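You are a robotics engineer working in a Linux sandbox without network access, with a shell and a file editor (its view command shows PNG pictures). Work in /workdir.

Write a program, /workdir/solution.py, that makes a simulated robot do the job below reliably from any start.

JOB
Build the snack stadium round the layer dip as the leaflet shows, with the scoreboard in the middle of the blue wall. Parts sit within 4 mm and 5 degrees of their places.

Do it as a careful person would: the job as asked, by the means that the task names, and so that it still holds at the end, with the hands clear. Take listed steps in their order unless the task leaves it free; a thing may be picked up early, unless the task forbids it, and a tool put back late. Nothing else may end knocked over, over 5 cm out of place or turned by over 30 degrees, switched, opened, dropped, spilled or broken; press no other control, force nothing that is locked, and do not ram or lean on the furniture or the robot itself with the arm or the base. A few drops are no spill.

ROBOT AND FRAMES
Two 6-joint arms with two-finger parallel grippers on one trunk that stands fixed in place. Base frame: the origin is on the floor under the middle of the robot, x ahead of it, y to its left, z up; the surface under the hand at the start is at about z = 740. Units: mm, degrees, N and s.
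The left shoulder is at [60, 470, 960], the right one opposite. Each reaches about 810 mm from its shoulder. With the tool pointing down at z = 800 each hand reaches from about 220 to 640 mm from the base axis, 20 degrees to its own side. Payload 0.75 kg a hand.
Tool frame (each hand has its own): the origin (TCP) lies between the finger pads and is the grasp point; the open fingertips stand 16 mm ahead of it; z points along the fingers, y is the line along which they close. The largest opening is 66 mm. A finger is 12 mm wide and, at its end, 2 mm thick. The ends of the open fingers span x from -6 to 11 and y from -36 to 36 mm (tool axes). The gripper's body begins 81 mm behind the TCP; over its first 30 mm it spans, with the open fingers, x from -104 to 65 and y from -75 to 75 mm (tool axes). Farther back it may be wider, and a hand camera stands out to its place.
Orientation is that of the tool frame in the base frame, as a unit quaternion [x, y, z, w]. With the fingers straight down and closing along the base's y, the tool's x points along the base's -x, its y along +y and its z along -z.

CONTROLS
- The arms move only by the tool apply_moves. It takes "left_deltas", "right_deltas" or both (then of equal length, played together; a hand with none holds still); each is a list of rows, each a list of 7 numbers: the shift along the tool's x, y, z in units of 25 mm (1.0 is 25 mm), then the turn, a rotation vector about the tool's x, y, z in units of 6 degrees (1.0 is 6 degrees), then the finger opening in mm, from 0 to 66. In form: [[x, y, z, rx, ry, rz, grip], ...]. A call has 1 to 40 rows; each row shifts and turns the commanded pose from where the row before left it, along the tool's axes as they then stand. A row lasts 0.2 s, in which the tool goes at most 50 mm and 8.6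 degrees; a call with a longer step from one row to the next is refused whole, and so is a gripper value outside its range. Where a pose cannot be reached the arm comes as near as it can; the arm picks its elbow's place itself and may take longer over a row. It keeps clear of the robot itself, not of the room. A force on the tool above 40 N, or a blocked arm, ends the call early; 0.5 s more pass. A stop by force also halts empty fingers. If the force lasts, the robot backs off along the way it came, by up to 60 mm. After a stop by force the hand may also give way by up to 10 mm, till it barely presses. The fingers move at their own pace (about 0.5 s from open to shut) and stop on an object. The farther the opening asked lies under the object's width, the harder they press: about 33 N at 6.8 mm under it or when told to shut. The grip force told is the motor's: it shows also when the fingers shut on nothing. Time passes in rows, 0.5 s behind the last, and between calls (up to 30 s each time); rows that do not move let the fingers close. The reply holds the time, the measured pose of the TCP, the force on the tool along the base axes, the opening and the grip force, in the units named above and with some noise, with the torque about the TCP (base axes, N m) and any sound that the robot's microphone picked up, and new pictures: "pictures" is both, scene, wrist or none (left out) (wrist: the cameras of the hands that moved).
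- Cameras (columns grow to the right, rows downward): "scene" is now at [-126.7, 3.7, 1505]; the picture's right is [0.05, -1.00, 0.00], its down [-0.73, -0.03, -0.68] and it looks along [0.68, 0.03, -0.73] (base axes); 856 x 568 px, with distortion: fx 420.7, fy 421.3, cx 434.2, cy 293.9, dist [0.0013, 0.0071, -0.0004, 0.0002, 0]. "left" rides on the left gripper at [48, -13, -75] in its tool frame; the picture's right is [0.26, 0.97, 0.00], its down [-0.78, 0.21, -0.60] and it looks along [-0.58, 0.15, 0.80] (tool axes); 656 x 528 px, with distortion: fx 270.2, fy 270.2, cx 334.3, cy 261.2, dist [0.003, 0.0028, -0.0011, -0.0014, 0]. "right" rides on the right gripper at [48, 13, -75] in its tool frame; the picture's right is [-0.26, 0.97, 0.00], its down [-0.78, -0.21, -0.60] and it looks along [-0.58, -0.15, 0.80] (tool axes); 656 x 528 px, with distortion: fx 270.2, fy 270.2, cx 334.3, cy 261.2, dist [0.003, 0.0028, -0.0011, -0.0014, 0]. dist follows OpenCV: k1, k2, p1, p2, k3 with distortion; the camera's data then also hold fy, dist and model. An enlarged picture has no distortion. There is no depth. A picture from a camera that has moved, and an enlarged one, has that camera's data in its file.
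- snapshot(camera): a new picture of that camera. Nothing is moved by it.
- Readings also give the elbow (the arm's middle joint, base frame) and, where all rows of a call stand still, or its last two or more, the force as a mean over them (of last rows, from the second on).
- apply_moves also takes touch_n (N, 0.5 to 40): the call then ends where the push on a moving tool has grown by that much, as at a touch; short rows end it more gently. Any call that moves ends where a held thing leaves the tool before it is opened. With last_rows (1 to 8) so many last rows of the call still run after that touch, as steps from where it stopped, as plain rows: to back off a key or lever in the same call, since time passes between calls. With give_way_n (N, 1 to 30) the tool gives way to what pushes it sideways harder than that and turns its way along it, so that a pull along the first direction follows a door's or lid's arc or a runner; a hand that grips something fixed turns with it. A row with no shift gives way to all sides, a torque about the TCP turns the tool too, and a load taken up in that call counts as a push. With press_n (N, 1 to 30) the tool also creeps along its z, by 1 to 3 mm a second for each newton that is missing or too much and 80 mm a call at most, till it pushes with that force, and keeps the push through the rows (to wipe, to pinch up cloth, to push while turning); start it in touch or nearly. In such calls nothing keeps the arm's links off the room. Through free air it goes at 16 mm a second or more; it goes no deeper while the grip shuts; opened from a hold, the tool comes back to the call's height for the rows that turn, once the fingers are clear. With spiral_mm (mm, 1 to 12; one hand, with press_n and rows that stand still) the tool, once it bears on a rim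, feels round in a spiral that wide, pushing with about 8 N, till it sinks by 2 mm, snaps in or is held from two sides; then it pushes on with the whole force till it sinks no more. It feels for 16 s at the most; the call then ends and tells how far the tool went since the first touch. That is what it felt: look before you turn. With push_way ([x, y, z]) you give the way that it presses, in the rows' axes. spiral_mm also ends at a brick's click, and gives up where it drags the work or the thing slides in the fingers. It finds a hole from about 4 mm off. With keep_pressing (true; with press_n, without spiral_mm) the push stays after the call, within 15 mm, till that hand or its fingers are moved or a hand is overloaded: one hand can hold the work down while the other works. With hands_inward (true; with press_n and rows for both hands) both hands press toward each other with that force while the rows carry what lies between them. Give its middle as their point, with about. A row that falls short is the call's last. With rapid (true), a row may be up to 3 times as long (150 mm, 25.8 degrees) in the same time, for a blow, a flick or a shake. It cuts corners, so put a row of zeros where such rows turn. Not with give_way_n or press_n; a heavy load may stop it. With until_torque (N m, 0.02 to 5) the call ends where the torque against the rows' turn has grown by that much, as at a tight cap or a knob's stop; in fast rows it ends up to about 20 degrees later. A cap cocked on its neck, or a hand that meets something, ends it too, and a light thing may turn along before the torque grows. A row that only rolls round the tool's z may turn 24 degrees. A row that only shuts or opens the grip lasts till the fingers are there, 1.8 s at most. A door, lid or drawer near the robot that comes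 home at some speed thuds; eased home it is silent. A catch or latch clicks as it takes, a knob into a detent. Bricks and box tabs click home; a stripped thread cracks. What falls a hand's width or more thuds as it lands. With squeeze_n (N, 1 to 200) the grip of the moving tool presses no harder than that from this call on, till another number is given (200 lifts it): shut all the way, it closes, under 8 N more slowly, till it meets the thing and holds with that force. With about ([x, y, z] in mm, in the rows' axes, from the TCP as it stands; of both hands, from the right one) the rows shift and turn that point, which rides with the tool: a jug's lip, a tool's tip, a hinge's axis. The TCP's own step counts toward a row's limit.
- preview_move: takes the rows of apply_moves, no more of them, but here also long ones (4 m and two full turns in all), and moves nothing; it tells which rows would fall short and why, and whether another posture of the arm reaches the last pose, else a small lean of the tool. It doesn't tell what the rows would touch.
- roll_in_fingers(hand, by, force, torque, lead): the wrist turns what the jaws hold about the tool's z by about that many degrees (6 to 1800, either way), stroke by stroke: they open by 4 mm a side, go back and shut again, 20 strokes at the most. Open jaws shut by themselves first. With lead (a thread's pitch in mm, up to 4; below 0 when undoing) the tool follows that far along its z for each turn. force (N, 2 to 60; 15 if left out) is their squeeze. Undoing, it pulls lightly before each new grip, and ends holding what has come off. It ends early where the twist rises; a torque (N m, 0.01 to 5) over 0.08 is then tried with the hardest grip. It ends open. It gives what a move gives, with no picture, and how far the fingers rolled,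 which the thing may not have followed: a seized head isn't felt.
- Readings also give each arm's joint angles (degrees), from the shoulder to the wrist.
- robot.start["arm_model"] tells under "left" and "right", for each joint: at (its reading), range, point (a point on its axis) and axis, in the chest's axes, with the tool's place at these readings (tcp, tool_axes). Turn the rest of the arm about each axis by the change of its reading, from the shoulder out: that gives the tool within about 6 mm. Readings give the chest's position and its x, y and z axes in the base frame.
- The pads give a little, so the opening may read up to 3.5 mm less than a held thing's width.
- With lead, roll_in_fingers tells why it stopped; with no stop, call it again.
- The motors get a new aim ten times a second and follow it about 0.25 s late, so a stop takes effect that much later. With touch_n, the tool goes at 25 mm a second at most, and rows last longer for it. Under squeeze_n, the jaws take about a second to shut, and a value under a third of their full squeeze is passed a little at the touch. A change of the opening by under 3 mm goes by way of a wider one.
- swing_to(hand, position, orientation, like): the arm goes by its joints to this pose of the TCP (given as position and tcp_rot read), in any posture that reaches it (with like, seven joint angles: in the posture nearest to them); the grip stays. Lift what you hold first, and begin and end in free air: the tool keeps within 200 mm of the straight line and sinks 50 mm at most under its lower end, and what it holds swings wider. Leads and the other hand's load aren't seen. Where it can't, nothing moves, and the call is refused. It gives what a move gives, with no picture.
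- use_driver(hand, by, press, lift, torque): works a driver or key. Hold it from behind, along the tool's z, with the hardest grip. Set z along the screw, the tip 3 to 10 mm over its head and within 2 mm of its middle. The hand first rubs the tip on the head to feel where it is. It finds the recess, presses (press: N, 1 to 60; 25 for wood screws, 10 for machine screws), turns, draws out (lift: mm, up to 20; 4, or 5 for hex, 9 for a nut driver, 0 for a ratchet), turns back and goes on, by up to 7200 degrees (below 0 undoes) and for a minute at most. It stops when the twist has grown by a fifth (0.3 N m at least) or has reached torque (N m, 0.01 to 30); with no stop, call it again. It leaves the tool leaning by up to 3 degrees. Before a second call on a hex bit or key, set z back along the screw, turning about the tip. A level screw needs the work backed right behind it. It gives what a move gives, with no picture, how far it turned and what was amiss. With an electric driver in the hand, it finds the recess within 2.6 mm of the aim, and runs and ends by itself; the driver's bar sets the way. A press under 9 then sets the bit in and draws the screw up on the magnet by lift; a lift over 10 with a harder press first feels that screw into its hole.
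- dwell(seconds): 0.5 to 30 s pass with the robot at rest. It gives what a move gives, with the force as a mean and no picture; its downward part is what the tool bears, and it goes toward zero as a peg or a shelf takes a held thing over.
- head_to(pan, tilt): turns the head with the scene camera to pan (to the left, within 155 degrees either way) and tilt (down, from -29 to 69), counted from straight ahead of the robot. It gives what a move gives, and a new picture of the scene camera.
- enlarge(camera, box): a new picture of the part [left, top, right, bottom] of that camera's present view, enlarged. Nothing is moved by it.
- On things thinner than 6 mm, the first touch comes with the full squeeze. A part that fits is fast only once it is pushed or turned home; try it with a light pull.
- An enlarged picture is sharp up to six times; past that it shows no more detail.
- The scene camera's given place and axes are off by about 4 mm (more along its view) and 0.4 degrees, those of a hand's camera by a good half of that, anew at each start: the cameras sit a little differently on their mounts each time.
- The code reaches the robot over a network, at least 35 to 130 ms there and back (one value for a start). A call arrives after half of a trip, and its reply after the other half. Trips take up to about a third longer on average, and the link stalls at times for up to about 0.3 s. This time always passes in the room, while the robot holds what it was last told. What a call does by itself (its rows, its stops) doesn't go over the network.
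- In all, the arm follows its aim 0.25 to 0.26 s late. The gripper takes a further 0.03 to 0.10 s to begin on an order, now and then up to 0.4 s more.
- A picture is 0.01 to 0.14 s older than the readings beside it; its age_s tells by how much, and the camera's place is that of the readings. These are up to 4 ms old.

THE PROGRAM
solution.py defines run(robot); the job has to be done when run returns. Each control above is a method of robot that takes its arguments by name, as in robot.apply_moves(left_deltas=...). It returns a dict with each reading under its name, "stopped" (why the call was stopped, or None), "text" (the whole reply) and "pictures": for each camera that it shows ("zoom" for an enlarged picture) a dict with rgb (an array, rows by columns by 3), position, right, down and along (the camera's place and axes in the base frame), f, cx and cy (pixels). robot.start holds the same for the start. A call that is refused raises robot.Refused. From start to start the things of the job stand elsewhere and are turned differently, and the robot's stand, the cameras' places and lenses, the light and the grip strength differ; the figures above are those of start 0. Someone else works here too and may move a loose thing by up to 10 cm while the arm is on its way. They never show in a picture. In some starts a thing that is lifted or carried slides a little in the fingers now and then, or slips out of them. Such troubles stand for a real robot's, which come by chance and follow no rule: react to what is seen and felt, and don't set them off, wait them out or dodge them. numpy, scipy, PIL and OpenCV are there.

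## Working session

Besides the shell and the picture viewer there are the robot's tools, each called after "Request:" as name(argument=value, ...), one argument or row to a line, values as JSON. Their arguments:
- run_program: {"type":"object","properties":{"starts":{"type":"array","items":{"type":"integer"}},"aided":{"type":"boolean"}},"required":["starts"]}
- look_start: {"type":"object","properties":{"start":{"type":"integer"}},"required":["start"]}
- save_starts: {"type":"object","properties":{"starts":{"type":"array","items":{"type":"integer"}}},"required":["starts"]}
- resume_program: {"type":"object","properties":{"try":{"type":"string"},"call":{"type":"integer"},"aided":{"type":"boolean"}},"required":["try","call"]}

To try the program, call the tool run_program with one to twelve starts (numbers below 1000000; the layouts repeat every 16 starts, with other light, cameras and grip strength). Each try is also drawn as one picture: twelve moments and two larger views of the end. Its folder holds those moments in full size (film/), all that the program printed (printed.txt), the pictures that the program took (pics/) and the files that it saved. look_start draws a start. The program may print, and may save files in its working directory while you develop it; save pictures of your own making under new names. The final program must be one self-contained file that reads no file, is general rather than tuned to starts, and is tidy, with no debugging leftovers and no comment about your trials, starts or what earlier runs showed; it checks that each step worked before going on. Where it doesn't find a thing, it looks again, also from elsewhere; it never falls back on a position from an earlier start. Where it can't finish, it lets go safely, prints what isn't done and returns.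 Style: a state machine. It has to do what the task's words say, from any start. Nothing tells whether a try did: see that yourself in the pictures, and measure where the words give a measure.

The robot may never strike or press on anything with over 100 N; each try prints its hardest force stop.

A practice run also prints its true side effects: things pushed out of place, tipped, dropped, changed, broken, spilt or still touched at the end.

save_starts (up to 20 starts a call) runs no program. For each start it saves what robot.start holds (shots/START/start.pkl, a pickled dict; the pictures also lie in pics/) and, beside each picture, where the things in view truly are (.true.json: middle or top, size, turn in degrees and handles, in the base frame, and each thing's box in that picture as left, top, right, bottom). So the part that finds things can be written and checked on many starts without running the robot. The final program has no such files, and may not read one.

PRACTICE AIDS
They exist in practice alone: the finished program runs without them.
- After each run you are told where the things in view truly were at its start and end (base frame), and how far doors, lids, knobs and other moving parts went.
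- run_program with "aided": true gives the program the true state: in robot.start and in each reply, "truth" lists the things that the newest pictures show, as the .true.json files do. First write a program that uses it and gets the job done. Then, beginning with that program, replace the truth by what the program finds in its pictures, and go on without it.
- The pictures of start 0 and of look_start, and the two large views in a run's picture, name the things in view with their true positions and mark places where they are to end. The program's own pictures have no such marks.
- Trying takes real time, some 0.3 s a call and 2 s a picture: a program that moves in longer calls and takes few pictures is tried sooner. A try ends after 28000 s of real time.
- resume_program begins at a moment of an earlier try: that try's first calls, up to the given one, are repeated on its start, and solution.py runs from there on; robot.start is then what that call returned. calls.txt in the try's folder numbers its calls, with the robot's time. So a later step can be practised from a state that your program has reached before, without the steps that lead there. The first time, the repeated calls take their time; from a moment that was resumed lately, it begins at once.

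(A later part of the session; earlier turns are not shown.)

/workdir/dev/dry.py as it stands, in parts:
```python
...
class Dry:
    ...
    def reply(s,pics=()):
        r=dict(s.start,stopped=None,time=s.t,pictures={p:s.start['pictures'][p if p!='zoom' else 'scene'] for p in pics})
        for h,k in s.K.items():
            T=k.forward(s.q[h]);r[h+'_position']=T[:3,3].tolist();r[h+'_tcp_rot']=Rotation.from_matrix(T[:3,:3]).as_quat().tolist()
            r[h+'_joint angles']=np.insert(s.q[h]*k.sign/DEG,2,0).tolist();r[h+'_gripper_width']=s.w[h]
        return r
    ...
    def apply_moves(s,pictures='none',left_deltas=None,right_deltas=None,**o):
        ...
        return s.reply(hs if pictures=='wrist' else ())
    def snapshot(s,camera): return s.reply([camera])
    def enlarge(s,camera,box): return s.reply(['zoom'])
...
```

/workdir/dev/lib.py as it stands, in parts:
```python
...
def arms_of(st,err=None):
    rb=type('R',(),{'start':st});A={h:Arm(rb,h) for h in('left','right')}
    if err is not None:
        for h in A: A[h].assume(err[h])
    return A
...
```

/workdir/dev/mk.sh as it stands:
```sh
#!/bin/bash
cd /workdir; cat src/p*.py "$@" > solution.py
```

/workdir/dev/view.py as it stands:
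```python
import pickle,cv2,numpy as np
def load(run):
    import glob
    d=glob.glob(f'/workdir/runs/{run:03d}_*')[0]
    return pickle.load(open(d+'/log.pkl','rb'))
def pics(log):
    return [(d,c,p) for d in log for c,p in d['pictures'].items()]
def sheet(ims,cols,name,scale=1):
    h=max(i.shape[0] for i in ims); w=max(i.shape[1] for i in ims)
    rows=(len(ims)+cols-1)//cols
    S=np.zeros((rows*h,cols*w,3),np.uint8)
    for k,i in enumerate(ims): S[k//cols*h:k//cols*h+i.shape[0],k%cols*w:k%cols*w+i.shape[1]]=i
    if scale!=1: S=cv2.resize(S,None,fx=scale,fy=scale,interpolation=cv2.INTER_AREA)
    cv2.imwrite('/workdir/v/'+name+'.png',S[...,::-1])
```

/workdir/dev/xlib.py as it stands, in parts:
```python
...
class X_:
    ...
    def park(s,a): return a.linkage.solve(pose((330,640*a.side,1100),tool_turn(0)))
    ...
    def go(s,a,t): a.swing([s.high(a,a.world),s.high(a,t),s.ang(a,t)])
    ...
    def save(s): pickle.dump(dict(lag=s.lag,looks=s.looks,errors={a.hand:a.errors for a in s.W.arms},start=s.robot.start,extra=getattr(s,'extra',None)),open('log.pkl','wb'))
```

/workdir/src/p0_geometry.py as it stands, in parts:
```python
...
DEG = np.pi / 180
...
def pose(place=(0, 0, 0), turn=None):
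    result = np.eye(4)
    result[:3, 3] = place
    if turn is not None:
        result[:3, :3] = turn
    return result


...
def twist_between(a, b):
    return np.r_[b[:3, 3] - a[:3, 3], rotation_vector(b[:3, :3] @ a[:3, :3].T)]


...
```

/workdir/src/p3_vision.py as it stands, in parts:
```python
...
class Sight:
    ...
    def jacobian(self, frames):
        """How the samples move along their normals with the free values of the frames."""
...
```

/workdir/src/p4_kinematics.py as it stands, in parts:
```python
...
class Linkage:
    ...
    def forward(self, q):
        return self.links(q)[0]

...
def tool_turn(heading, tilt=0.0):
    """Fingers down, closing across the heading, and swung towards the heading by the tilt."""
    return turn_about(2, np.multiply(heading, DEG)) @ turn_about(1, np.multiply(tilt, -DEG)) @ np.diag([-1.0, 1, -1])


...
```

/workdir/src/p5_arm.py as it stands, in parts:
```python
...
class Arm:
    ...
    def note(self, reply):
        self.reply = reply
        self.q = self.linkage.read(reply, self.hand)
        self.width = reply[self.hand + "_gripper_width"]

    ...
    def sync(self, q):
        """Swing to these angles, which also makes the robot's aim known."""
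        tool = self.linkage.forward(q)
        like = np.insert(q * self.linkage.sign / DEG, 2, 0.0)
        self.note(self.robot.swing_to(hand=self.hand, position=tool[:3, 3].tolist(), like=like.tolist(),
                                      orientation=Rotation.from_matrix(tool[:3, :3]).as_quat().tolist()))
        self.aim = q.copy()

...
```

```bash
cd /workdir/dev; cat > b11.py <<'E'
from lib import *
d=pickle.load(open('/workdir/runs/008_start5/log.pkl','rb'));E=d['extra']/DEG
ims=[]
for a in range(2):
    for j in range(6):
        im=np.full((330,330,3),255,np.uint8);x=E[:,a,0,j];y=E[:,a,1,j];x0=(x.max()+x.min())/2;y0=(y.max()+y.min())/2;k=300/np.ptp(x)
        for i,(u,v) in enumerate(zip(x,y)):
            c=(200,0,0) if i<45 else (0,0,200) if i<130 else (0,160,0) if i<215 else (0,0,0)
            cv2.circle(im,(int(165+(u-x0)*k),int(165-(v-y0)*k)),1,c,-1)
        cv2.putText(im,f'{a} j{j} span {np.ptp(x):.1f}',(5,20),0,.6,(0,0,0));ims.append(im)
sheet(ims,6,'a')
for j in range(6): print(j,np.round(np.diff(E[45:130,0,1,j])*100).astype(int)[25:])
E
python3 b11.py
```

```text
0 [-9  1 -1 -8 -9 -1 -2  0 -1 -2  1 -1 -1 -2  0 -1  0 -3 -1 -1 -1 -1 -1 -4  1 -1 -2  2 -1  0 -2 -3 -2 -4 -1  0  0 -2 -1 -4 -3 -1  1 -3 -1 -4 -3 -6  0 -4 -4  1 -1  0  2 -1  0 -1  0]
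1 [ -2   2   0  -4   1   1  -6  -1  -1  -3   1   0  -2  -3  -2  -2  -2  -1  -2  -1  -3   0  -3   0  -4   0  -4   0  -3  -2  -4  -2  -4  -1  -3 -12  -2  -4  -5   0   0  -4   0   0  -3 -15   0  -5  -2
  -6 -14  -2  -5  -4  -9  -4  -2  -4   1]
2 [  0  -2  -1  -1  -6  -3   4   0  -2   0  -8  -4  -2   0  -1   2   1  -4  -4 -40  -1  -7  -1  -2   3  -1   5  -5   1  -2   1  -1   2  -4   1  -1   0   0   2  -7  -2  -3  -7  -4  -2   0  -6   1  -2
   1  -5   1   4  -2  -3   1   0  -2  -6]
3 [  4   0   0   1  -4 -45  23   0   3  -1 -42  17   1   8  -5   0   0  -3   0 -41   0  24   2  -2  -6   0  -1 -52   0   0   0  -2  -1   1   0 -12   0   5  -4   5  -5   0  -1   1  -1  -2  -1   0   0
   2 -51  -3   2   3 -11   0   1   0   1]
4 [ -2  -1   0   2   6 -13 -22   0   0   1   2 -15   0  -1 -30  -5  -2   4   5  19   1   3  -1 -53   0   0  -2   3  -1   0 -26  -3   0   0  -1  -7   1  -3   2   4  -4  -4  -8  -1   1  -3   4  -1   1
  -2 -36  -2 -10   9 -14   0  -2   2 -13]
5 [ -4   0   0 -10 -12  19 -10   0  -1  -1  14 -13  -1  -9   2   0   0  -4   0   2   0 -11   3  -8   2   0   0  19   0   0 -12   1  -1  -8   0  -2   0   3  -4   4 -13   0 -50  11  -1  -8  -1  -2   0
  -8  19   1  -3   5   9   0   0   0   2]
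```

View /workdir/v/a.png

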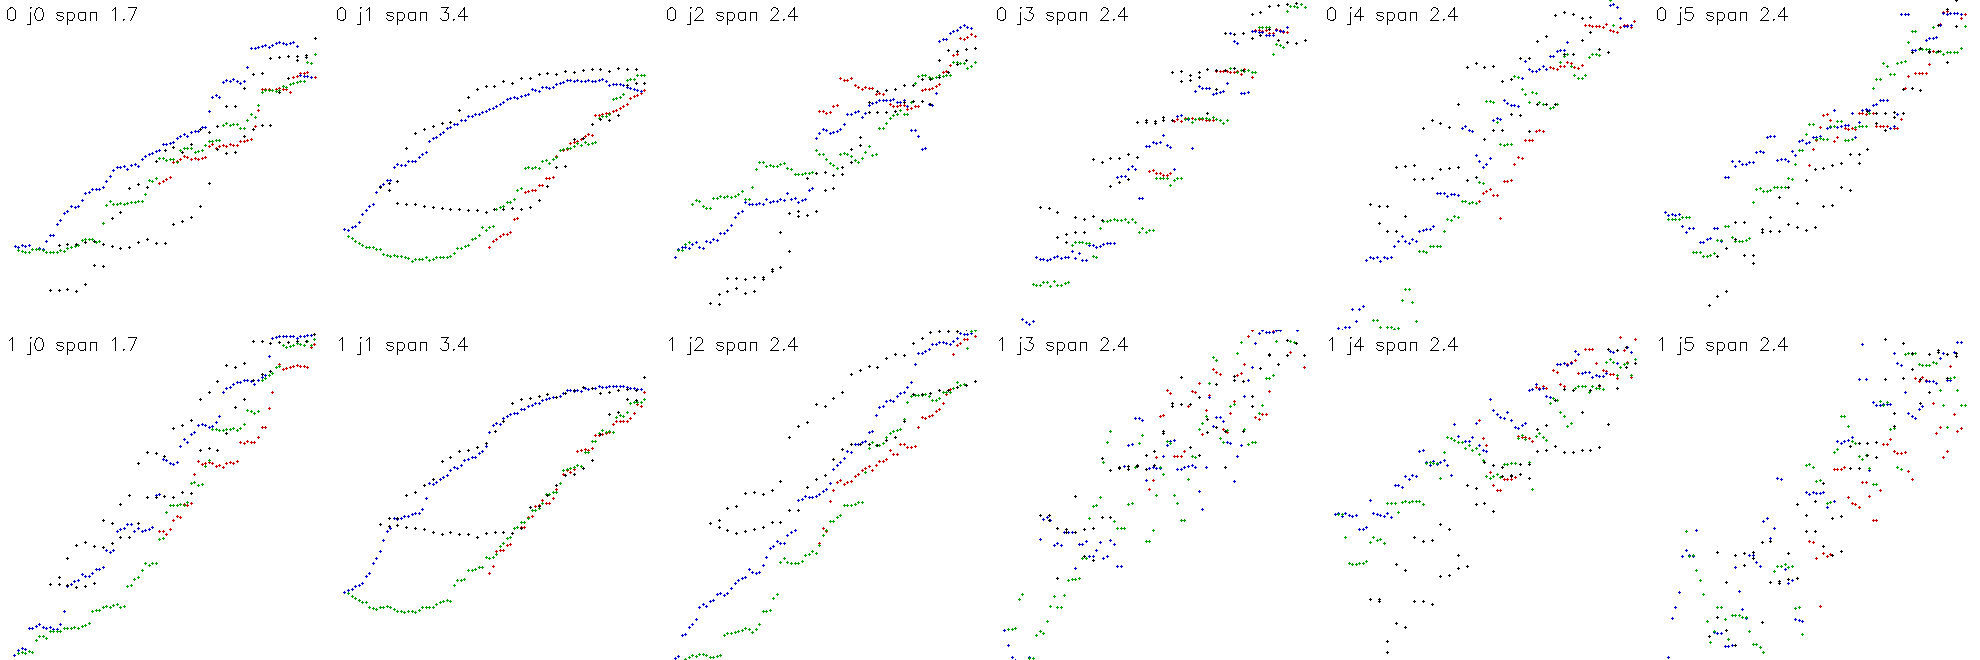

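```bash
cd /workdir/dev; cat > b12.py <<'E'
from lib import *
d=pickle.load(open('/workdir/runs/008_start5/log.pkl','rb'));E=d['extra'];A=arms_of(d['start'])
for i,h in enumerate(A):
    k=A[h].linkage;print(h,E[0,i,1]/DEG)
    dq=(np.diff(E[:215,i,1],axis=0)-np.diff(E[:215,i,0],axis=0))/DEG
    print(' std',dq.std(0));print(np.corrcoef(dq.T))
    print(' autocorr',[np.array([np.corrcoef(dq[l:,j],dq[:-l,j])[0,1] for j in range(6)]) for l in (1,2,3)])
    e=np.array([twist_between(k.forward(a),k.forward(q))*[1,1,1,57.3,57.3,57.3] for a,q in E[:215,i]]);print(' cart diff std',np.diff(e,axis=0).std(0))
    J=k.jacobian(E[100,i,1]);print(' indep',np.sqrt((J**2)@(dq.std(0)*DEG)**2)*[1,1,1,57.3,57.3,57.3])
    print(np.c_[(E[130:165,i,1]-E[130:165,i,0])/DEG,e[130:165]])
E
python3 b12.py; sed -n 40,46p ../runs/008_start5/calls.txt | cut -c1-400
```

```text
left [-37.51  29.3   80.92  -8.93  51.01  27.38]
 std [0.03 0.05 0.07 0.13 0.14 0.1 ]
[[ 1.    0.07 -0.01 -0.25  0.01  0.45]
 [ 0.07  1.   -0.19  0.32  0.43 -0.15]
 [-0.01 -0.19  1.    0.07 -0.4  -0.01]
 [-0.25  0.32  0.07  1.    0.35 -0.64]
 [ 0.01  0.43 -0.4   0.35  1.   -0.09]
 [ 0.45 -0.15 -0.01 -0.64 -0.09  1.  ]]
 autocorr [array([ 0.25,  0.14,  0.1 , -0.1 , -0.04,  0.02]), array([ 0.02,  0.14,  0.05, -0.12, -0.11,  0.03]), array([ 0.04,  0.18,  0.12, -0.16, -0.04, -0.24])]
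 cart diff std [0.37 0.48 0.62 0.15 0.11 0.07]
 indep [0.55 0.48 0.65 0.13 0.15 0.11]
[[  0.34   2.07   0.32   0.09  -0.11   0.55   0.23   4.31 -22.09   1.6    1.56  -0.17]
 [  0.31   2.02   0.3    0.06  -0.13   0.52   0.18   3.95 -21.39   1.51   1.51  -0.16]
 [  0.28   1.95   0.32   0.03  -0.18   0.49   0.07   3.63 -20.69   1.42   1.45  -0.14]
 [  0.26   1.89   0.31  -0.03  -0.23   0.46   0.05   3.23 -19.95   1.3    1.4   -0.11]
 [  0.26   1.82   0.58  -0.03  -0.36   0.45  -0.6    3.83 -20.8    1.35   1.46  -0.08]
 [  0.24   1.76   0.58  -0.06  -0.44   0.42  -0.54   3.45 -20.12   1.24   1.38  -0.05]
 [  0.22   1.71   0.55  -0.08  -0.46   0.39  -0.51   3.09 -19.41   1.15   1.32  -0.03]
 [  0.2    1.67   0.48   0.28  -0.32   0.09  -0.24   3.67 -18.88   1.37   1.24   0.08]
 [  0.17   1.62   0.44   0.25  -0.35   0.06  -0.21   3.23 -18.08   1.27   1.17   0.1 ]
 [  0.15   1.57   0.41   0.22  -0.37   0.03  -0.18   2.88 -17.38   1.18   1.12   0.11]
 [  0.13   1.47   0.46   0.21   0.08  -0.03  -1.74   3.59 -17.29   1.38   1.48   0.08]
 [  0.11   1.42   0.43   0.18   0.06  -0.06  -1.7    3.23 -16.59   1.29   1.42   0.1 ]
 [  0.1    1.37   0.42   0.12  -0.03  -0.08  -1.56   2.84 -15.9    1.16   1.34   0.14]
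 [  0.07   1.34   0.38   0.14  -0.17  -0.09  -1.14   2.31 -15.18   1.05   1.17   0.14]
 [  0.07   1.29   0.36   0.07  -0.09  -0.02  -1.41   2.22 -14.67   1.02   1.2    0.07]
 [  0.05   1.25   0.32   0.05  -0.11  -0.04  -1.29   1.87 -13.96   0.93   1.14   0.1 ]
 [  0.04   1.2    0.31   0.04  -0.16   0.04  -1.17   1.64 -13.34   0.88   1.03   0.02]
 [  0.02   1.15   0.3    0.01  -0.18   0.01  -1.21   1.36 -12.73   0.8    0.99   0.04]
 [  0.03   1.08   0.29   0.28   0.01  -0.1   -1.2    2.26 -12.29   1.03   0.96   0.03]
 [  0.02   1.06   0.2    0.27   0.08  -0.16  -1.11   2.   -11.66   0.99   0.95   0.07]
 [  0.     1.02   0.17   0.25   0.05  -0.19  -1.07   1.65 -11.05   0.9    0.9    0.09]
 [ -0.02   0.98   0.24   0.22  -0.08  -0.22  -1.13   1.4  -10.94   0.82   0.84   0.12]
 [ -0.06   0.96   0.35   0.18  -0.26  -0.24  -1.36   1.11 -11.2    0.75   0.8    0.15]
 [ -0.07   0.89   0.38   0.16   0.26  -0.25  -3.05   1.86 -11.32   1.     1.21   0.06]
 [  0.01   0.86   0.35   0.03   0.24   0.01  -2.52   2.03 -10.72   0.9    1.13  -0.05]
 [  0.09   0.84   0.29  -0.01   0.2    0.08  -1.73   2.31 -10.11   0.81   1.04  -0.01]
 [  0.09   0.8    0.27   0.19   0.22   0.06  -1.35   2.72  -9.66   0.93   0.9   -0.06]
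 [  0.06   0.77   0.24   0.22   0.19   0.01  -1.3    2.37  -9.14   0.89   0.82  -0.05]
 [  0.04   0.73   0.21   0.19   0.16  -0.02  -1.26   2.02  -8.54   0.81   0.77  -0.04]
 [  0.03   0.69   0.19   0.17   0.14  -0.04  -1.21   1.74  -8.03   0.73   0.73  -0.01]
 [ -0.     0.69   0.17   0.15   0.23  -0.04  -1.61   1.6   -8.02   0.76   0.8   -0.05]
 [ -0.02   0.7    0.11   0.12   0.29  -0.07  -1.67   1.34  -7.75   0.73   0.83  -0.04]
 [ -0.03   0.67   0.07   0.09   0.26  -0.1   -1.54   0.99  -7.15   0.64   0.77  -0.01]
 [ -0.05   0.65   0.     0.06   0.26  -0.13  -1.44   0.58  -6.53   0.57   0.73   0.  ]
 [ -0.06   0.61  -0.02   0.02   0.23  -0.08  -1.38   0.24  -6.03   0.49   0.68  -0.03]]
right [ 25.91  17.2  107.71  37.75  31.84 -62.68]
 std [0.04 0.05 0.05 0.23 0.11 0.28]
[[ 1.   -0.02  0.06 -0.06 -0.2   0.1 ]
 [-0.02  1.   -0.25 -0.2   0.28  0.24]
 [ 0.06 -0.25  1.    0.25 -0.29 -0.21]
 [-0.06 -0.2   0.25  1.   -0.22 -0.91]
 [-0.2   0.28 -0.29 -0.22  1.    0.25]
 [ 0.1   0.24 -0.21 -0.91  0.25  1.  ]]
 autocorr [array([ 0.04,  0.14,  0.14, -0.  , -0.09, -0.07]), array([ 0.07,  0.12, -0.  , -0.11, -0.12, -0.14]), array([-0.07,  0.04, -0.07, -0.13, -0.17, -0.12])]
 cart diff std [0.44 0.45 0.52 0.11 0.15 0.12]
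 indep [0.52 0.5  0.56 0.19 0.2  0.28]
[[  0.04   1.46   0.36  -0.21   0.63  -0.12  -5.3   -1.2  -15.62  -1.     2.06   0.57]
 [  0.02   1.39   0.33  -0.24   0.6   -0.14  -4.9   -1.26 -14.76  -0.98   1.91   0.57]
 [ -0.     1.33   0.32  -0.26   0.39  -0.19  -4.01  -1.53 -14.02  -0.97   1.64   0.49]
 [ -0.01   1.27   0.31  -0.06   0.16  -0.29  -3.1   -1.36 -13.01  -0.81   1.4    0.33]
 [ -0.04   1.21   0.29  -0.04   0.12  -0.34  -2.71  -1.47 -12.31  -0.79   1.27   0.32]
 [  0.01   1.16   0.26  -0.99   0.09   0.92  -2.58  -2.47 -12.5   -1.06   1.45  -0.15]
 [  0.02   1.06   0.25  -0.61   0.07   0.7   -2.42  -1.81 -11.25  -0.8    1.37  -0.19]
 [ -0.     1.01   0.22  -0.63   0.04   0.68  -2.06  -1.93 -10.64  -0.79   1.25  -0.19]
 [ -0.04   0.97   0.18  -0.48   0.03   0.53  -1.63  -1.83  -9.84  -0.68   1.15  -0.2 ]
 [ -0.02   0.95   0.14  -0.48   0.15   0.42  -1.89  -1.54  -9.56  -0.7    1.15  -0.03]
 [ -0.04   0.91   0.11  -0.52   0.16   0.29  -1.65  -1.65  -9.07  -0.74   1.01   0.09]
 [ -0.06   0.87   0.08  -0.46   0.12   0.04  -1.27  -1.65  -8.52  -0.75   0.82   0.22]
 [ -0.08   0.83   0.07  -0.36   0.09  -0.15  -0.99  -1.59  -7.92  -0.71   0.68   0.29]
 [ -0.08   0.76   0.2   -0.31   0.04  -0.09  -1.44  -1.84  -8.02  -0.67   0.74   0.18]
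 [ -0.1    0.7    0.19  -0.43   0.32   0.07  -2.14  -2.01  -7.79  -0.69   0.96   0.24]
 [ -0.12   0.66   0.16  -0.45   0.29   0.04  -1.78  -2.13  -7.27  -0.69   0.85   0.24]
 [ -0.13   0.61   0.14  -0.39   0.27  -0.08  -1.49  -2.06  -6.67  -0.65   0.73   0.28]
 [ -0.16   0.58   0.12  -0.29   0.17  -0.27  -0.94  -2.09  -6.09  -0.61   0.54   0.31]
 [ -0.17   0.54   0.1   -0.32   0.22  -0.11  -0.94  -2.1   -5.74  -0.55   0.6    0.2 ]
 [ -0.18   0.49   0.08  -0.34   0.2   -0.13  -0.65  -2.21  -5.22  -0.56   0.5    0.21]
 [ -0.19   0.47   0.05  -0.37   0.16  -0.16  -0.3   -2.24  -4.79  -0.56   0.4    0.22]
 [ -0.15   0.46   0.    -0.23   0.15  -0.2   -0.22  -1.56  -4.29  -0.44   0.36   0.22]
 [ -0.16   0.43  -0.    -0.26   0.12  -0.23  -0.02  -1.66  -3.96  -0.45   0.27   0.24]
 [ -0.18   0.38   0.     0.02   0.09  -0.37   0.17  -1.4   -3.35  -0.26   0.25   0.15]
 [ -0.18   0.35   0.08   0.09   0.03  -0.5   -0.03  -1.52  -3.41  -0.27   0.2    0.19]
 [ -0.2    0.34   0.06   0.07   0.33  -0.53  -0.8   -1.45  -3.49  -0.28   0.41   0.36]
 [ -0.22   0.32   0.03   0.11   0.31  -0.58  -0.47  -1.51  -3.14  -0.25   0.34   0.35]
 [ -0.23   0.29   0.1    0.36   0.28  -0.65  -0.68  -1.36  -3.01  -0.1    0.4    0.24]
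 [ -0.25   0.26   0.1    0.49   0.25  -0.9   -0.49  -1.26  -2.6   -0.06   0.28   0.34]
 [ -0.28   0.21   0.33   0.55   0.1   -0.95  -0.97  -2.06  -3.38  -0.1    0.3    0.23]
 [ -0.3    0.36   0.33  -0.19   0.28  -0.09  -1.64  -3.34  -5.47  -0.48   0.75   0.03]
 [ -0.21   0.37   0.27  -0.28   0.37  -0.08  -2.06  -2.63  -5.36  -0.52   0.76   0.2 ]
 [ -0.22   0.33   0.24  -0.3    0.34  -0.11  -1.69  -2.65  -4.85  -0.51   0.65   0.21]
 [ -0.2    0.31   0.21  -0.33   0.29  -0.12  -1.44  -2.53  -4.43  -0.52   0.54   0.23]
 [ -0.21   0.36   0.18  -0.17   0.25  -0.17  -1.15  -2.32  -4.5   -0.42   0.55   0.15]]
40 74.3 s apply_moves
41 75.2 s apply_moves
42 76.0 s apply_moves
43 76.8 s apply_moves
44 77.7 s apply_moves
45 78.5 s apply_moves
46 79.4 s apply_moves
```

```bash
cd /workdir/dev; cat > e7.py <<'E'
def run(robot):
    s=X_(robot);L,R=s.L,s.R;out=[];s.extra=out
    def rec(tag,a): out.append((tag,a.hand,a.aim.copy(),a.q.copy(),a.reply['time']))
    def main():
        c=robot.start['head pan, tilt'];st={2.7:0,14.3:1,-7.3:2,-0.7:3,3.5:5,1.2:12,1.7:6,5.0:7}[c[0]]
        poses={L:pose((480,120,940),tool_turn(-60,20)),R:pose((470,-200,940),tool_turn(60,35))}
        for a in poses: a.sync(s.park(a))
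        a=L if st in(0,2,5,12) else R;s.go(a,poses[a]);rng=np.random.default_rng(st)
        if st in(0,1):
            for step,n in ((.04,35),(-.04,65),(.04,65)):
                for i in range(n): a.sync(a.aim+step*DEG*np.array([.5,1,.7,.7,.7,.7]));rec('ramp',a)
        if st in(2,3):
            q0=a.aim.copy()
            for i in range(70):
                a.sync(q0+rng.uniform(-1,1,6)*DEG*np.array([.5,1.5,1,.8,.8,.8]));rec('step',a)
                for k in range(1 if i%5 else 4): a.note(robot.dwell(seconds=.5));rec('dwell',a)
        if st in(5,6):
            def call(tag,rows,n,**o):
                for i in range(n):
                    a.note(robot.apply_moves(**{a.hand+'_deltas':rows},pictures='none',**o));rec(tag,a)
            z=[0,0,0,0,0,0,66]
            call('zero',[z],12);call('tiny',[[1e-6,0,0,0,0,0,66]],25);call('zero',[z],5);call('back',[[.01,0,0,0,0,0,66],[-.01,0,0,0,0,0,66]],25)
            call('shift',[[.008,0,0,0,0,0,66]],30);call('touch',[[.008,0,0,0,0,0,66]],25,touch_n=30);call('trail',[[.008,0,0,0,0,0,66],z,z],25)
    try: main()
    except Exception: print(traceback.format_exc())
    s.save()
E
./mk.sh dev/xlib.py dev/e7.py; sed -i 's/    def snapshot(s,camera)/    def dwell(s,seconds): return s.reply()\n    def snapshot(s,camera)/' dry.py; python3 dry.py 0 2 5
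```

```text
=== end 0 338.7
=== end 2 148.7
=== end 5 126.59999999999998
```

Request:
run_program(
  starts=[0,1,2,3,5,6],
)

```text
start 0: the program ran to its end; ended at 136 s after 168 calls; force stops 0; side effects: none; picture: runs/009_start0/film.png
truly, at the start (base frame, mm): stadium base middle [480.0, -55.0, 750.0], turned -90.0 degrees; layer dip dish middle [341.0, -340.0, 770.0], turned -92.0 degrees; red snack tray middle [465.0, -425.0, 761.0], turned -87.0 degrees; blue snack tray middle [537.0, -375.0, 761.0], turned -90.0 degrees; white snack tray middle [621.0, -324.0, 761.0], turned -99.0 degrees; black snack tray middle [613.0, -458.0, 761.0], turned -72.0 degrees; red stadium wall middle [437.0, 408.0, 778.0], turned 10.0 degrees; blue stadium wall middle [443.0, 373.0, 778.0], turned 10.0 degrees; white stadium wall middle [449.0, 337.0, 778.0], turned 10.0 degrees; white stadium wall middle [455.0, 302.0, 778.0], turned 10.0 degrees; corner post middle [298.0, -31.0, 782.0], turned 171.0 degrees; corner post middle [767.0, 245.0, 782.0], turned 46.0 degrees; corner post middle [697.0, 204.0, 782.0], turned 99.0 degrees; corner post middle [316.0, 243.0, 782.0], turned 163.0 degrees; goal post middle [320.0, 177.0, 808.0], turned -88.0 degrees; orange pennant middle [487.0, 162.0, 792.0], turned -87.0 degrees
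truly, at the end (base frame, mm): stadium base middle [480.0, -55.0, 750.0], turned -90.0 degrees; layer dip dish middle [341.0, -340.0, 770.0], turned -92.0 degrees; red snack tray middle [465.0, -425.0, 761.0], turned -87.0 degrees; blue snack tray middle [537.0, -375.0, 761.0], turned -90.0 degrees; white snack tray middle [621.0, -324.0, 761.0], turned -99.0 degrees; black snack tray middle [613.0, -458.0, 761.0], turned -72.0 degrees; red stadium wall middle [437.0, 408.0, 778.0], turned 10.0 degrees; blue stadium wall middle [443.0, 373.0, 778.0], turned 10.0 degrees; white stadium wall middle [449.0, 337.0, 778.0], turned 10.0 degrees; white stadium wall middle [455.0, 302.0, 778.0], turned 10.0 degrees; corner post middle [298.0, -31.0, 782.0], turned 171.0 degrees; corner post middle [767.0, 245.0, 782.0], turned 46.0 degrees; corner post middle [697.0, 204.0, 782.0], turned 99.0 degrees; corner post middle [316.0, 243.0, 782.0], turned 163.0 degrees; goal post middle [320.0, 177.0, 808.0], turned -88.0 degrees; orange pennant middle [487.0, 162.0, 792.0], turned -87.0 degrees

start 1: the program ran to its end; ended at 133 s after 168 calls; force stops 0; side effects: none; picture: runs/009_start1/film.png
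truly, at the start (base frame, mm): stadium base middle [480.0, 45.0, 750.0], turned -90.0 degrees; layer dip dish middle [337.0, -281.0, 770.0], turned -84.0 degrees; red snack tray middle [446.0, -263.0, 761.0], turned -89.0 degrees; blue snack tray middle [530.0, -279.0, 761.0], turned -88.0 degrees; white snack tray middle [613.0, -233.0, 761.0], turned -93.0 degrees; black snack tray middle [610.0, -356.0, 761.0], turned -95.0 degrees; red stadium wall middle [458.0, 535.0, 778.0], turned -10.0 degrees; blue stadium wall middle [452.0, 500.0, 778.0], turned -10.0 degrees; white stadium wall middle [445.0, 464.0, 778.0], turned -10.0 degrees; white stadium wall middle [439.0, 429.0, 778.0], turned -10.0 degrees; corner post middle [640.0, 429.0, 782.0], turned -179.0 degrees; corner post middle [444.0, 347.0, 782.0], turned -82.0 degrees; corner post middle [661.0, 142.0, 782.0], turned 45.0 degrees; corner post middle [733.0, 180.0, 782.0], turned 33.0 degrees; goal post middle [378.0, 279.0, 808.0], turned -90.0 degrees; orange pennant middle [544.0, 257.0, 792.0], turned -90.0 degrees
truly, at the end (base frame, mm): stadium base middle [480.0, 45.0, 750.0], turned -90.0 degrees; layer dip dish middle [337.0, -281.0, 770.0], turned -84.0 degrees; red snack tray middle [446.0, -263.0, 761.0], turned -89.0 degrees; blue snack tray middle [530.0, -279.0, 761.0], turned -88.0 degrees; white snack tray middle [613.0, -233.0, 761.0], turned -93.0 degrees; black snack tray middle [610.0, -356.0, 761.0], turned -95.0 degrees; red stadium wall middle [458.0, 535.0, 778.0], turned -10.0 degrees; blue stadium wall middle [452.0, 500.0, 778.0], turned -10.0 degrees; white stadium wall middle [445.0, 464.0, 778.0], turned -10.0 degrees; white stadium wall middle [439.0, 429.0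, 778.0], turned -10.0 degrees; corner post middle [640.0, 429.0, 782.0], turned -179.0 degrees; corner post middle [444.0, 347.0, 782.0], turned -82.0 degrees; corner post middle [661.0, 142.0, 782.0], turned 45.0 degrees; corner post middle [733.0, 180.0, 782.0], turned 33.0 degrees; goal post middle [378.0, 279.0, 808.0], turned -90.0 degrees; orange pennant middle [544.0, 257.0, 792.0], turned -90.0 degrees

start 2: the program ran to its end; ended at 191 s after 185 calls; force stops 0; side effects: none; picture: runs/009_start2/film.png
truly, at the start (base frame, mm): stadium base middle [484.0, -67.0, 750.0], turned -88.0 degrees; layer dip dish middle [344.0, -410.0, 770.0], turned 90.0 degrees; red snack tray middle [463.0, -395.0, 761.0], turned -95.0 degrees; blue snack tray middle [552.0, -374.0, 761.0], turned -92.0 degrees; white snack tray middle [619.0, -333.0, 761.0], turned -92.0 degrees; black snack tray middle [628.0, -453.0, 761.0], turned -87.0 degrees; red stadium wall middle [495.0, 443.0, 778.0], turned -12.0 degrees; blue stadium wall middle [488.0, 408.0, 778.0], turned -12.0 degrees; white stadium wall middle [481.0, 373.0, 778.0], turned -12.0 degrees; white stadium wall middle [473.0, 338.0, 778.0], turned -12.0 degrees; corner post middle [297.0, 171.0, 782.0], turned -7.0 degrees; corner post middle [658.0, 158.0, 782.0], turned 89.0 degrees; corner post middle [609.0, 262.0, 782.0], turned -139.0 degrees; corner post middle [325.0, 284.0, 782.0], turned 52.0 degrees; goal post middle [365.0, 198.0, 808.0], turned -91.0 degrees; orange pennant middle [530.0, 172.0, 792.0], turned -91.0 degrees
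truly, at the end (base frame, mm): stadium base middle [484.0, -67.0, 750.0], turned -88.0 degrees; layer dip dish middle [344.0, -410.0, 770.0], turned 90.0 degrees; red snack tray middle [463.0, -395.0, 761.0], turned -95.0 degrees; blue snack tray middle [552.0, -374.0, 761.0], turned -92.0 degrees; white snack tray middle [619.0, -333.0, 761.0], turned -92.0 degrees; black snack tray middle [628.0, -453.0, 761.0], turned -87.0 degrees; red stadium wall middle [495.0, 443.0, 778.0], turned -12.0 degrees; blue stadium wall middle [488.0, 408.0, 778.0], turned -12.0 degrees; white stadium wall middle [481.0, 373.0, 778.0], turned -12.0 degrees; white stadium wall middle [473.0, 338.0, 778.0], turned -12.0 degrees; corner post middle [297.0, 171.0, 782.0], turned -7.0 degrees; corner post middle [658.0, 158.0, 782.0], turned 89.0 degrees; corner post middle [609.0, 262.0, 782.0], turned -139.0 degrees; corner post middle [325.0, 284.0, 782.0], turned 52.0 degrees; goal post middle [365.0, 198.0, 808.0], turned -91.0 degrees; orange pennant middle [530.0, 172.0, 792.0], turned -91.0 degrees

start 3: the program ran to its end; ended at 192 s after 185 calls; force stops 0; side effects: none; picture: runs/009_start3/film.png
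truly, at the start (base frame, mm): stadium base middle [480.0, -22.0, 750.0], turned -91.0 degrees; layer dip dish middle [341.0, -371.0, 770.0], turned -82.0 degrees; red snack tray middle [458.0, -330.0, 761.0], turned -97.0 degrees; blue snack tray middle [535.0, -371.0, 761.0], turned -89.0 degrees; white snack tray middle [616.0, -275.0, 761.0], turned -90.0 degrees; black snack tray middle [603.0, -406.0, 761.0], turned -91.0 degrees; red stadium wall middle [499.0, 468.0, 778.0], turned -3.0 degrees; blue stadium wall middle [497.0, 432.0, 778.0], turned -3.0 degrees; white stadium wall middle [495.0, 396.0, 778.0], turned -3.0 degrees; white stadium wall middle [493.0, 360.0, 778.0], turned -3.0 degrees; corner post middle [292.0, 87.0, 782.0], turned -38.0 degrees; corner post middle [315.0, 246.0, 782.0], turned -7.0 degrees; corner post middle [695.0, 210.0, 782.0], turned -41.0 degrees; corner post middle [341.0, 517.0, 782.0], turned 139.0 degrees; goal post middle [396.0, 226.0, 808.0], turned -88.0 degrees; orange pennant middle [563.0, 210.0, 792.0], turned -88.0 degrees
truly, at the end (base frame, mm): stadium base middle [480.0, -22.0, 750.0], turned -91.0 degrees; layer dip dish middle [341.0, -371.0, 770.0], turned -82.0 degrees; red snack tray middle [458.0, -330.0, 761.0], turned -97.0 degrees; blue snack tray middle [535.0, -371.0, 761.0], turned -89.0 degrees; white snack tray middle [616.0, -275.0, 761.0], turned -90.0 degrees; black snack tray middle [603.0, -406.0, 761.0], turned -91.0 degrees; red stadium wall middle [499.0, 468.0, 778.0], turned -3.0 degrees; blue stadium wall middle [497.0, 432.0, 778.0], turned -3.0 degrees; white stadium wall middle [495.0, 396.0, 778.0], turned -3.0 degrees; white stadium wall middle [493.0, 360.0,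 778.0], turned -3.0 degrees; corner post middle [292.0, 87.0, 782.0], turned -38.0 degrees; corner post middle [315.0, 246.0, 782.0], turned -7.0 degrees; corner post middle [695.0, 210.0, 782.0], turned -41.0 degrees; corner post middle [341.0, 517.0, 782.0], turned 139.0 degrees; goal post middle [396.0, 226.0, 808.0], turned -88.0 degrees; orange pennant middle [563.0, 210.0, 792.0], turned -88.0 degrees

start 5: the program ran to its end; ended at 148 s after 150 calls; force stops 0; side effects: none; picture: runs/009_start5/film.png
truly, at the start (base frame, mm): stadium base middle [480.0, -55.0, 750.0], turned -90.0 degrees; layer dip dish middle [357.0, -399.0, 770.0], turned -75.0 degrees; red snack tray middle [458.0, -375.0, 761.0], turned -90.0 degrees; blue snack tray middle [525.0, -398.0, 761.0], turned -89.0 degrees; white snack tray middle [604.0, -325.0, 761.0], turned -87.0 degrees; black snack tray middle [616.0, -455.0, 761.0], turned -100.0 degrees; red stadium wall middle [443.0, 391.0, 778.0], turned -8.0 degrees; blue stadium wall middle [438.0, 356.0, 778.0], turned -8.0 degrees; white stadium wall middle [433.0, 320.0, 778.0], turned -8.0 degrees; white stadium wall middle [428.0, 284.0, 778.0], turned -8.0 degrees; corner post middle [397.0, 460.0, 782.0], turned -115.0 degrees; corner post middle [561.0, 503.0, 782.0], turned -91.0 degrees; corner post middle [301.0, 36.0, 782.0], turned -65.0 degrees; corner post middle [622.0, 190.0, 782.0], turned 39.0 degrees; goal post middle [320.0, 177.0, 808.0], turned -86.0 degrees; orange pennant middle [487.0, 165.0, 792.0], turned -86.0 degrees
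truly, at the end (base frame, mm): stadium base middle [480.0, -55.0, 750.0], turned -90.0 degrees; layer dip dish middle [357.0, -399.0, 770.0], turned -75.0 degrees; red snack tray middle [458.0, -375.0, 761.0], turned -90.0 degrees; blue snack tray middle [525.0, -398.0, 761.0], turned -89.0 degrees; white snack tray middle [604.0, -325.0, 761.0], turned -87.0 degrees; black snack tray middle [616.0, -455.0, 761.0], turned -100.0 degrees; red stadium wall middle [443.0, 391.0, 778.0], turned -8.0 degrees; blue stadium wall middle [438.0, 356.0, 778.0], turned -8.0 degrees; white stadium wall middle [433.0, 320.0, 778.0], turned -8.0 degrees; white stadium wall middle [428.0, 284.0, 778.0], turned -8.0 degrees; corner post middle [397.0, 460.0, 782.0], turned -115.0 degrees; corner post middle [561.0, 503.0, 782.0], turned -91.0 degrees; corner post middle [301.0, 36.0, 782.0], turned -65.0 degrees; corner post middle [622.0, 190.0, 782.0], turned 39.0 degrees; goal post middle [320.0, 177.0, 808.0], turned -86.0 degrees; orange pennant middle [487.0, 165.0, 792.0], turned -86.0 degrees

start 6: the program ran to its end; ended at 143 s after 150 calls; force stops 0; side effects: none; picture: runs/009_start6/film.png
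truly, at the start (base frame, mm): stadium base middle [445.0, 32.0, 750.0], turned -88.0 degrees; layer dip dish middle [348.0, -341.0, 770.0], turned 84.0 degrees; red snack tray middle [464.0, -325.0, 761.0], turned -91.0 degrees; blue snack tray middle [532.0, -323.0, 761.0], turned -91.0 degrees; white snack tray middle [616.0, -225.0, 761.0], turned -90.0 degrees; black snack tray middle [612.0, -374.0, 761.0], turned -87.0 degrees; red stadium wall middle [522.0, 508.0, 778.0], turned -10.0 degrees; blue stadium wall middle [515.0, 472.0, 778.0], turned -10.0 degrees; white stadium wall middle [509.0, 437.0, 778.0], turned -10.0 degrees; white stadium wall middle [502.0, 402.0, 778.0], turned -10.0 degrees; corner post middle [310.0, 347.0, 782.0], turned 79.0 degrees; corner post middle [352.0, 408.0, 782.0], turned 27.0 degrees; corner post middle [674.0, 131.0, 782.0], turned 6.0 degrees; corner post middle [384.0, 599.0, 782.0], turned -148.0 degrees; goal post middle [386.0, 291.0, 808.0], turned -92.0 degrees; orange pennant middle [551.0, 262.0, 792.0], turned -92.0 degrees
truly, at the end (base frame, mm): stadium base middle [445.0, 32.0, 750.0], turned -88.0 degrees; layer dip dish middle [348.0, -341.0, 770.0], turned 84.0 degrees; red snack tray middle [464.0, -325.0, 761.0], turned -91.0 degrees; blue snack tray middle [532.0, -323.0, 761.0], turned -91.0 degrees; white snack tray middle [616.0, -225.0, 761.0], turned -90.0 degrees; black snack tray middle [612.0, -374.0, 761.0], turned -87.0 degrees; red stadium wall middle [522.0, 508.0, 778.0], turned -10.0 degrees; blue stadium wall middle [515.0, 472.0, 778.0], turned -10.0 degrees; white stadium wall middle [509.0, 437.0, 778.0], turned -10.0 degrees; white stadium wall middle [502.0, 402.0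, 778.0], turned -10.0 degrees; corner post middle [310.0, 347.0, 782.0], turned 79.0 degrees; corner post middle [352.0, 408.0, 782.0], turned 27.0 degrees; corner post middle [674.0, 131.0, 782.0], turned 6.0 degrees; corner post middle [384.0, 599.0, 782.0], turned -148.0 degrees; goal post middle [386.0, 291.0, 808.0], turned -92.0 degrees; orange pennant middle [551.0, 262.0, 792.0], turned -92.0 degrees
```

```bash
cd /workdir; ls; ls src dev runs; wc -l src/*.py dev/*.py
```

```text
dev
lay.py
pics
runs
shots
solution.py
src
start0
v
dev:
D4.pkl
a1.py
a10.py
a11.py
a2.py
a3.py
a4.py
a5.py
a6.py
a7.py
a8.py
a9.py
b1.py
b10.py
b11.py
b12.py
b2.py
b3.py
b4.py
b5.py
b6.py
b7.py
b8.py
b9.py
cal7.pkl
dry.py
e1.py
e2.py
e3.py
e4.py
e5.py
e6.py
e7.py
edges7.pkl
err7.pkl
explib.py
kin.py
lib.py
mk.sh
t0.py
t1.py
view.py
xlib.py

runs:
002_start0
003_start0
004_start0
005_start1
005_start2
006_start15
006_start4
006_start7
007_start0
007_start1
007_start12
007_start2
007_start3
007_start5
008_start0
008_start1
008_start12
008_start2
008_start3
008_start5
008_start6
008_start7
009_start0
009_start1
009_start2
009_start3
009_start5
009_start6

src:
p0_geometry.py
p1_shapes.py
p2_parts.py
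p3_vision.py
p4_kinematics.py
p4b_gripper.py
p5_arm.py
p6_world.py
    86 src/p0_geometry.py
   115 src/p1_shapes.py
   109 src/p2_parts.py
   287 src/p3_vision.py
    95 src/p4_kinematics.py
    39 src/p4b_gripper.py
   187 src/p5_arm.py
    89 src/p6_world.py
    13 dev/a1.py
    44 dev/a10.py
    24 dev/a11.py
    19 dev/a2.py
    54 dev/a3.py
    26 dev/a4.py
     9 dev/a5.py
    24 dev/a6.py
    21 dev/a7.py
    17 dev/a8.py
     8 dev/a9.py
     8 dev/b1.py
    17 dev/b10.py
    12 dev/b11.py
    10 dev/b12.py
    12 dev/b2.py
     8 dev/b3.py
    17 dev/b4.py
    24 dev/b5.py
    33 dev/b6.py
     9 dev/b7.py
     4 dev/b8.py
    15 dev/b9.py
    34 dev/dry.py
    18 dev/e1.py
    31 dev/e2.py
    30 dev/e3.py
    56 dev/e4.py
   152 dev/e5.py
    55 dev/e6.py
    26 dev/e7.py
    41 dev/explib.py
    36 dev/kin.py
   103 dev/lib.py
     7 dev/t0.py
    15 dev/t1.py
    14 dev/view.py
    96 dev/xlib.py
  2149 total
```

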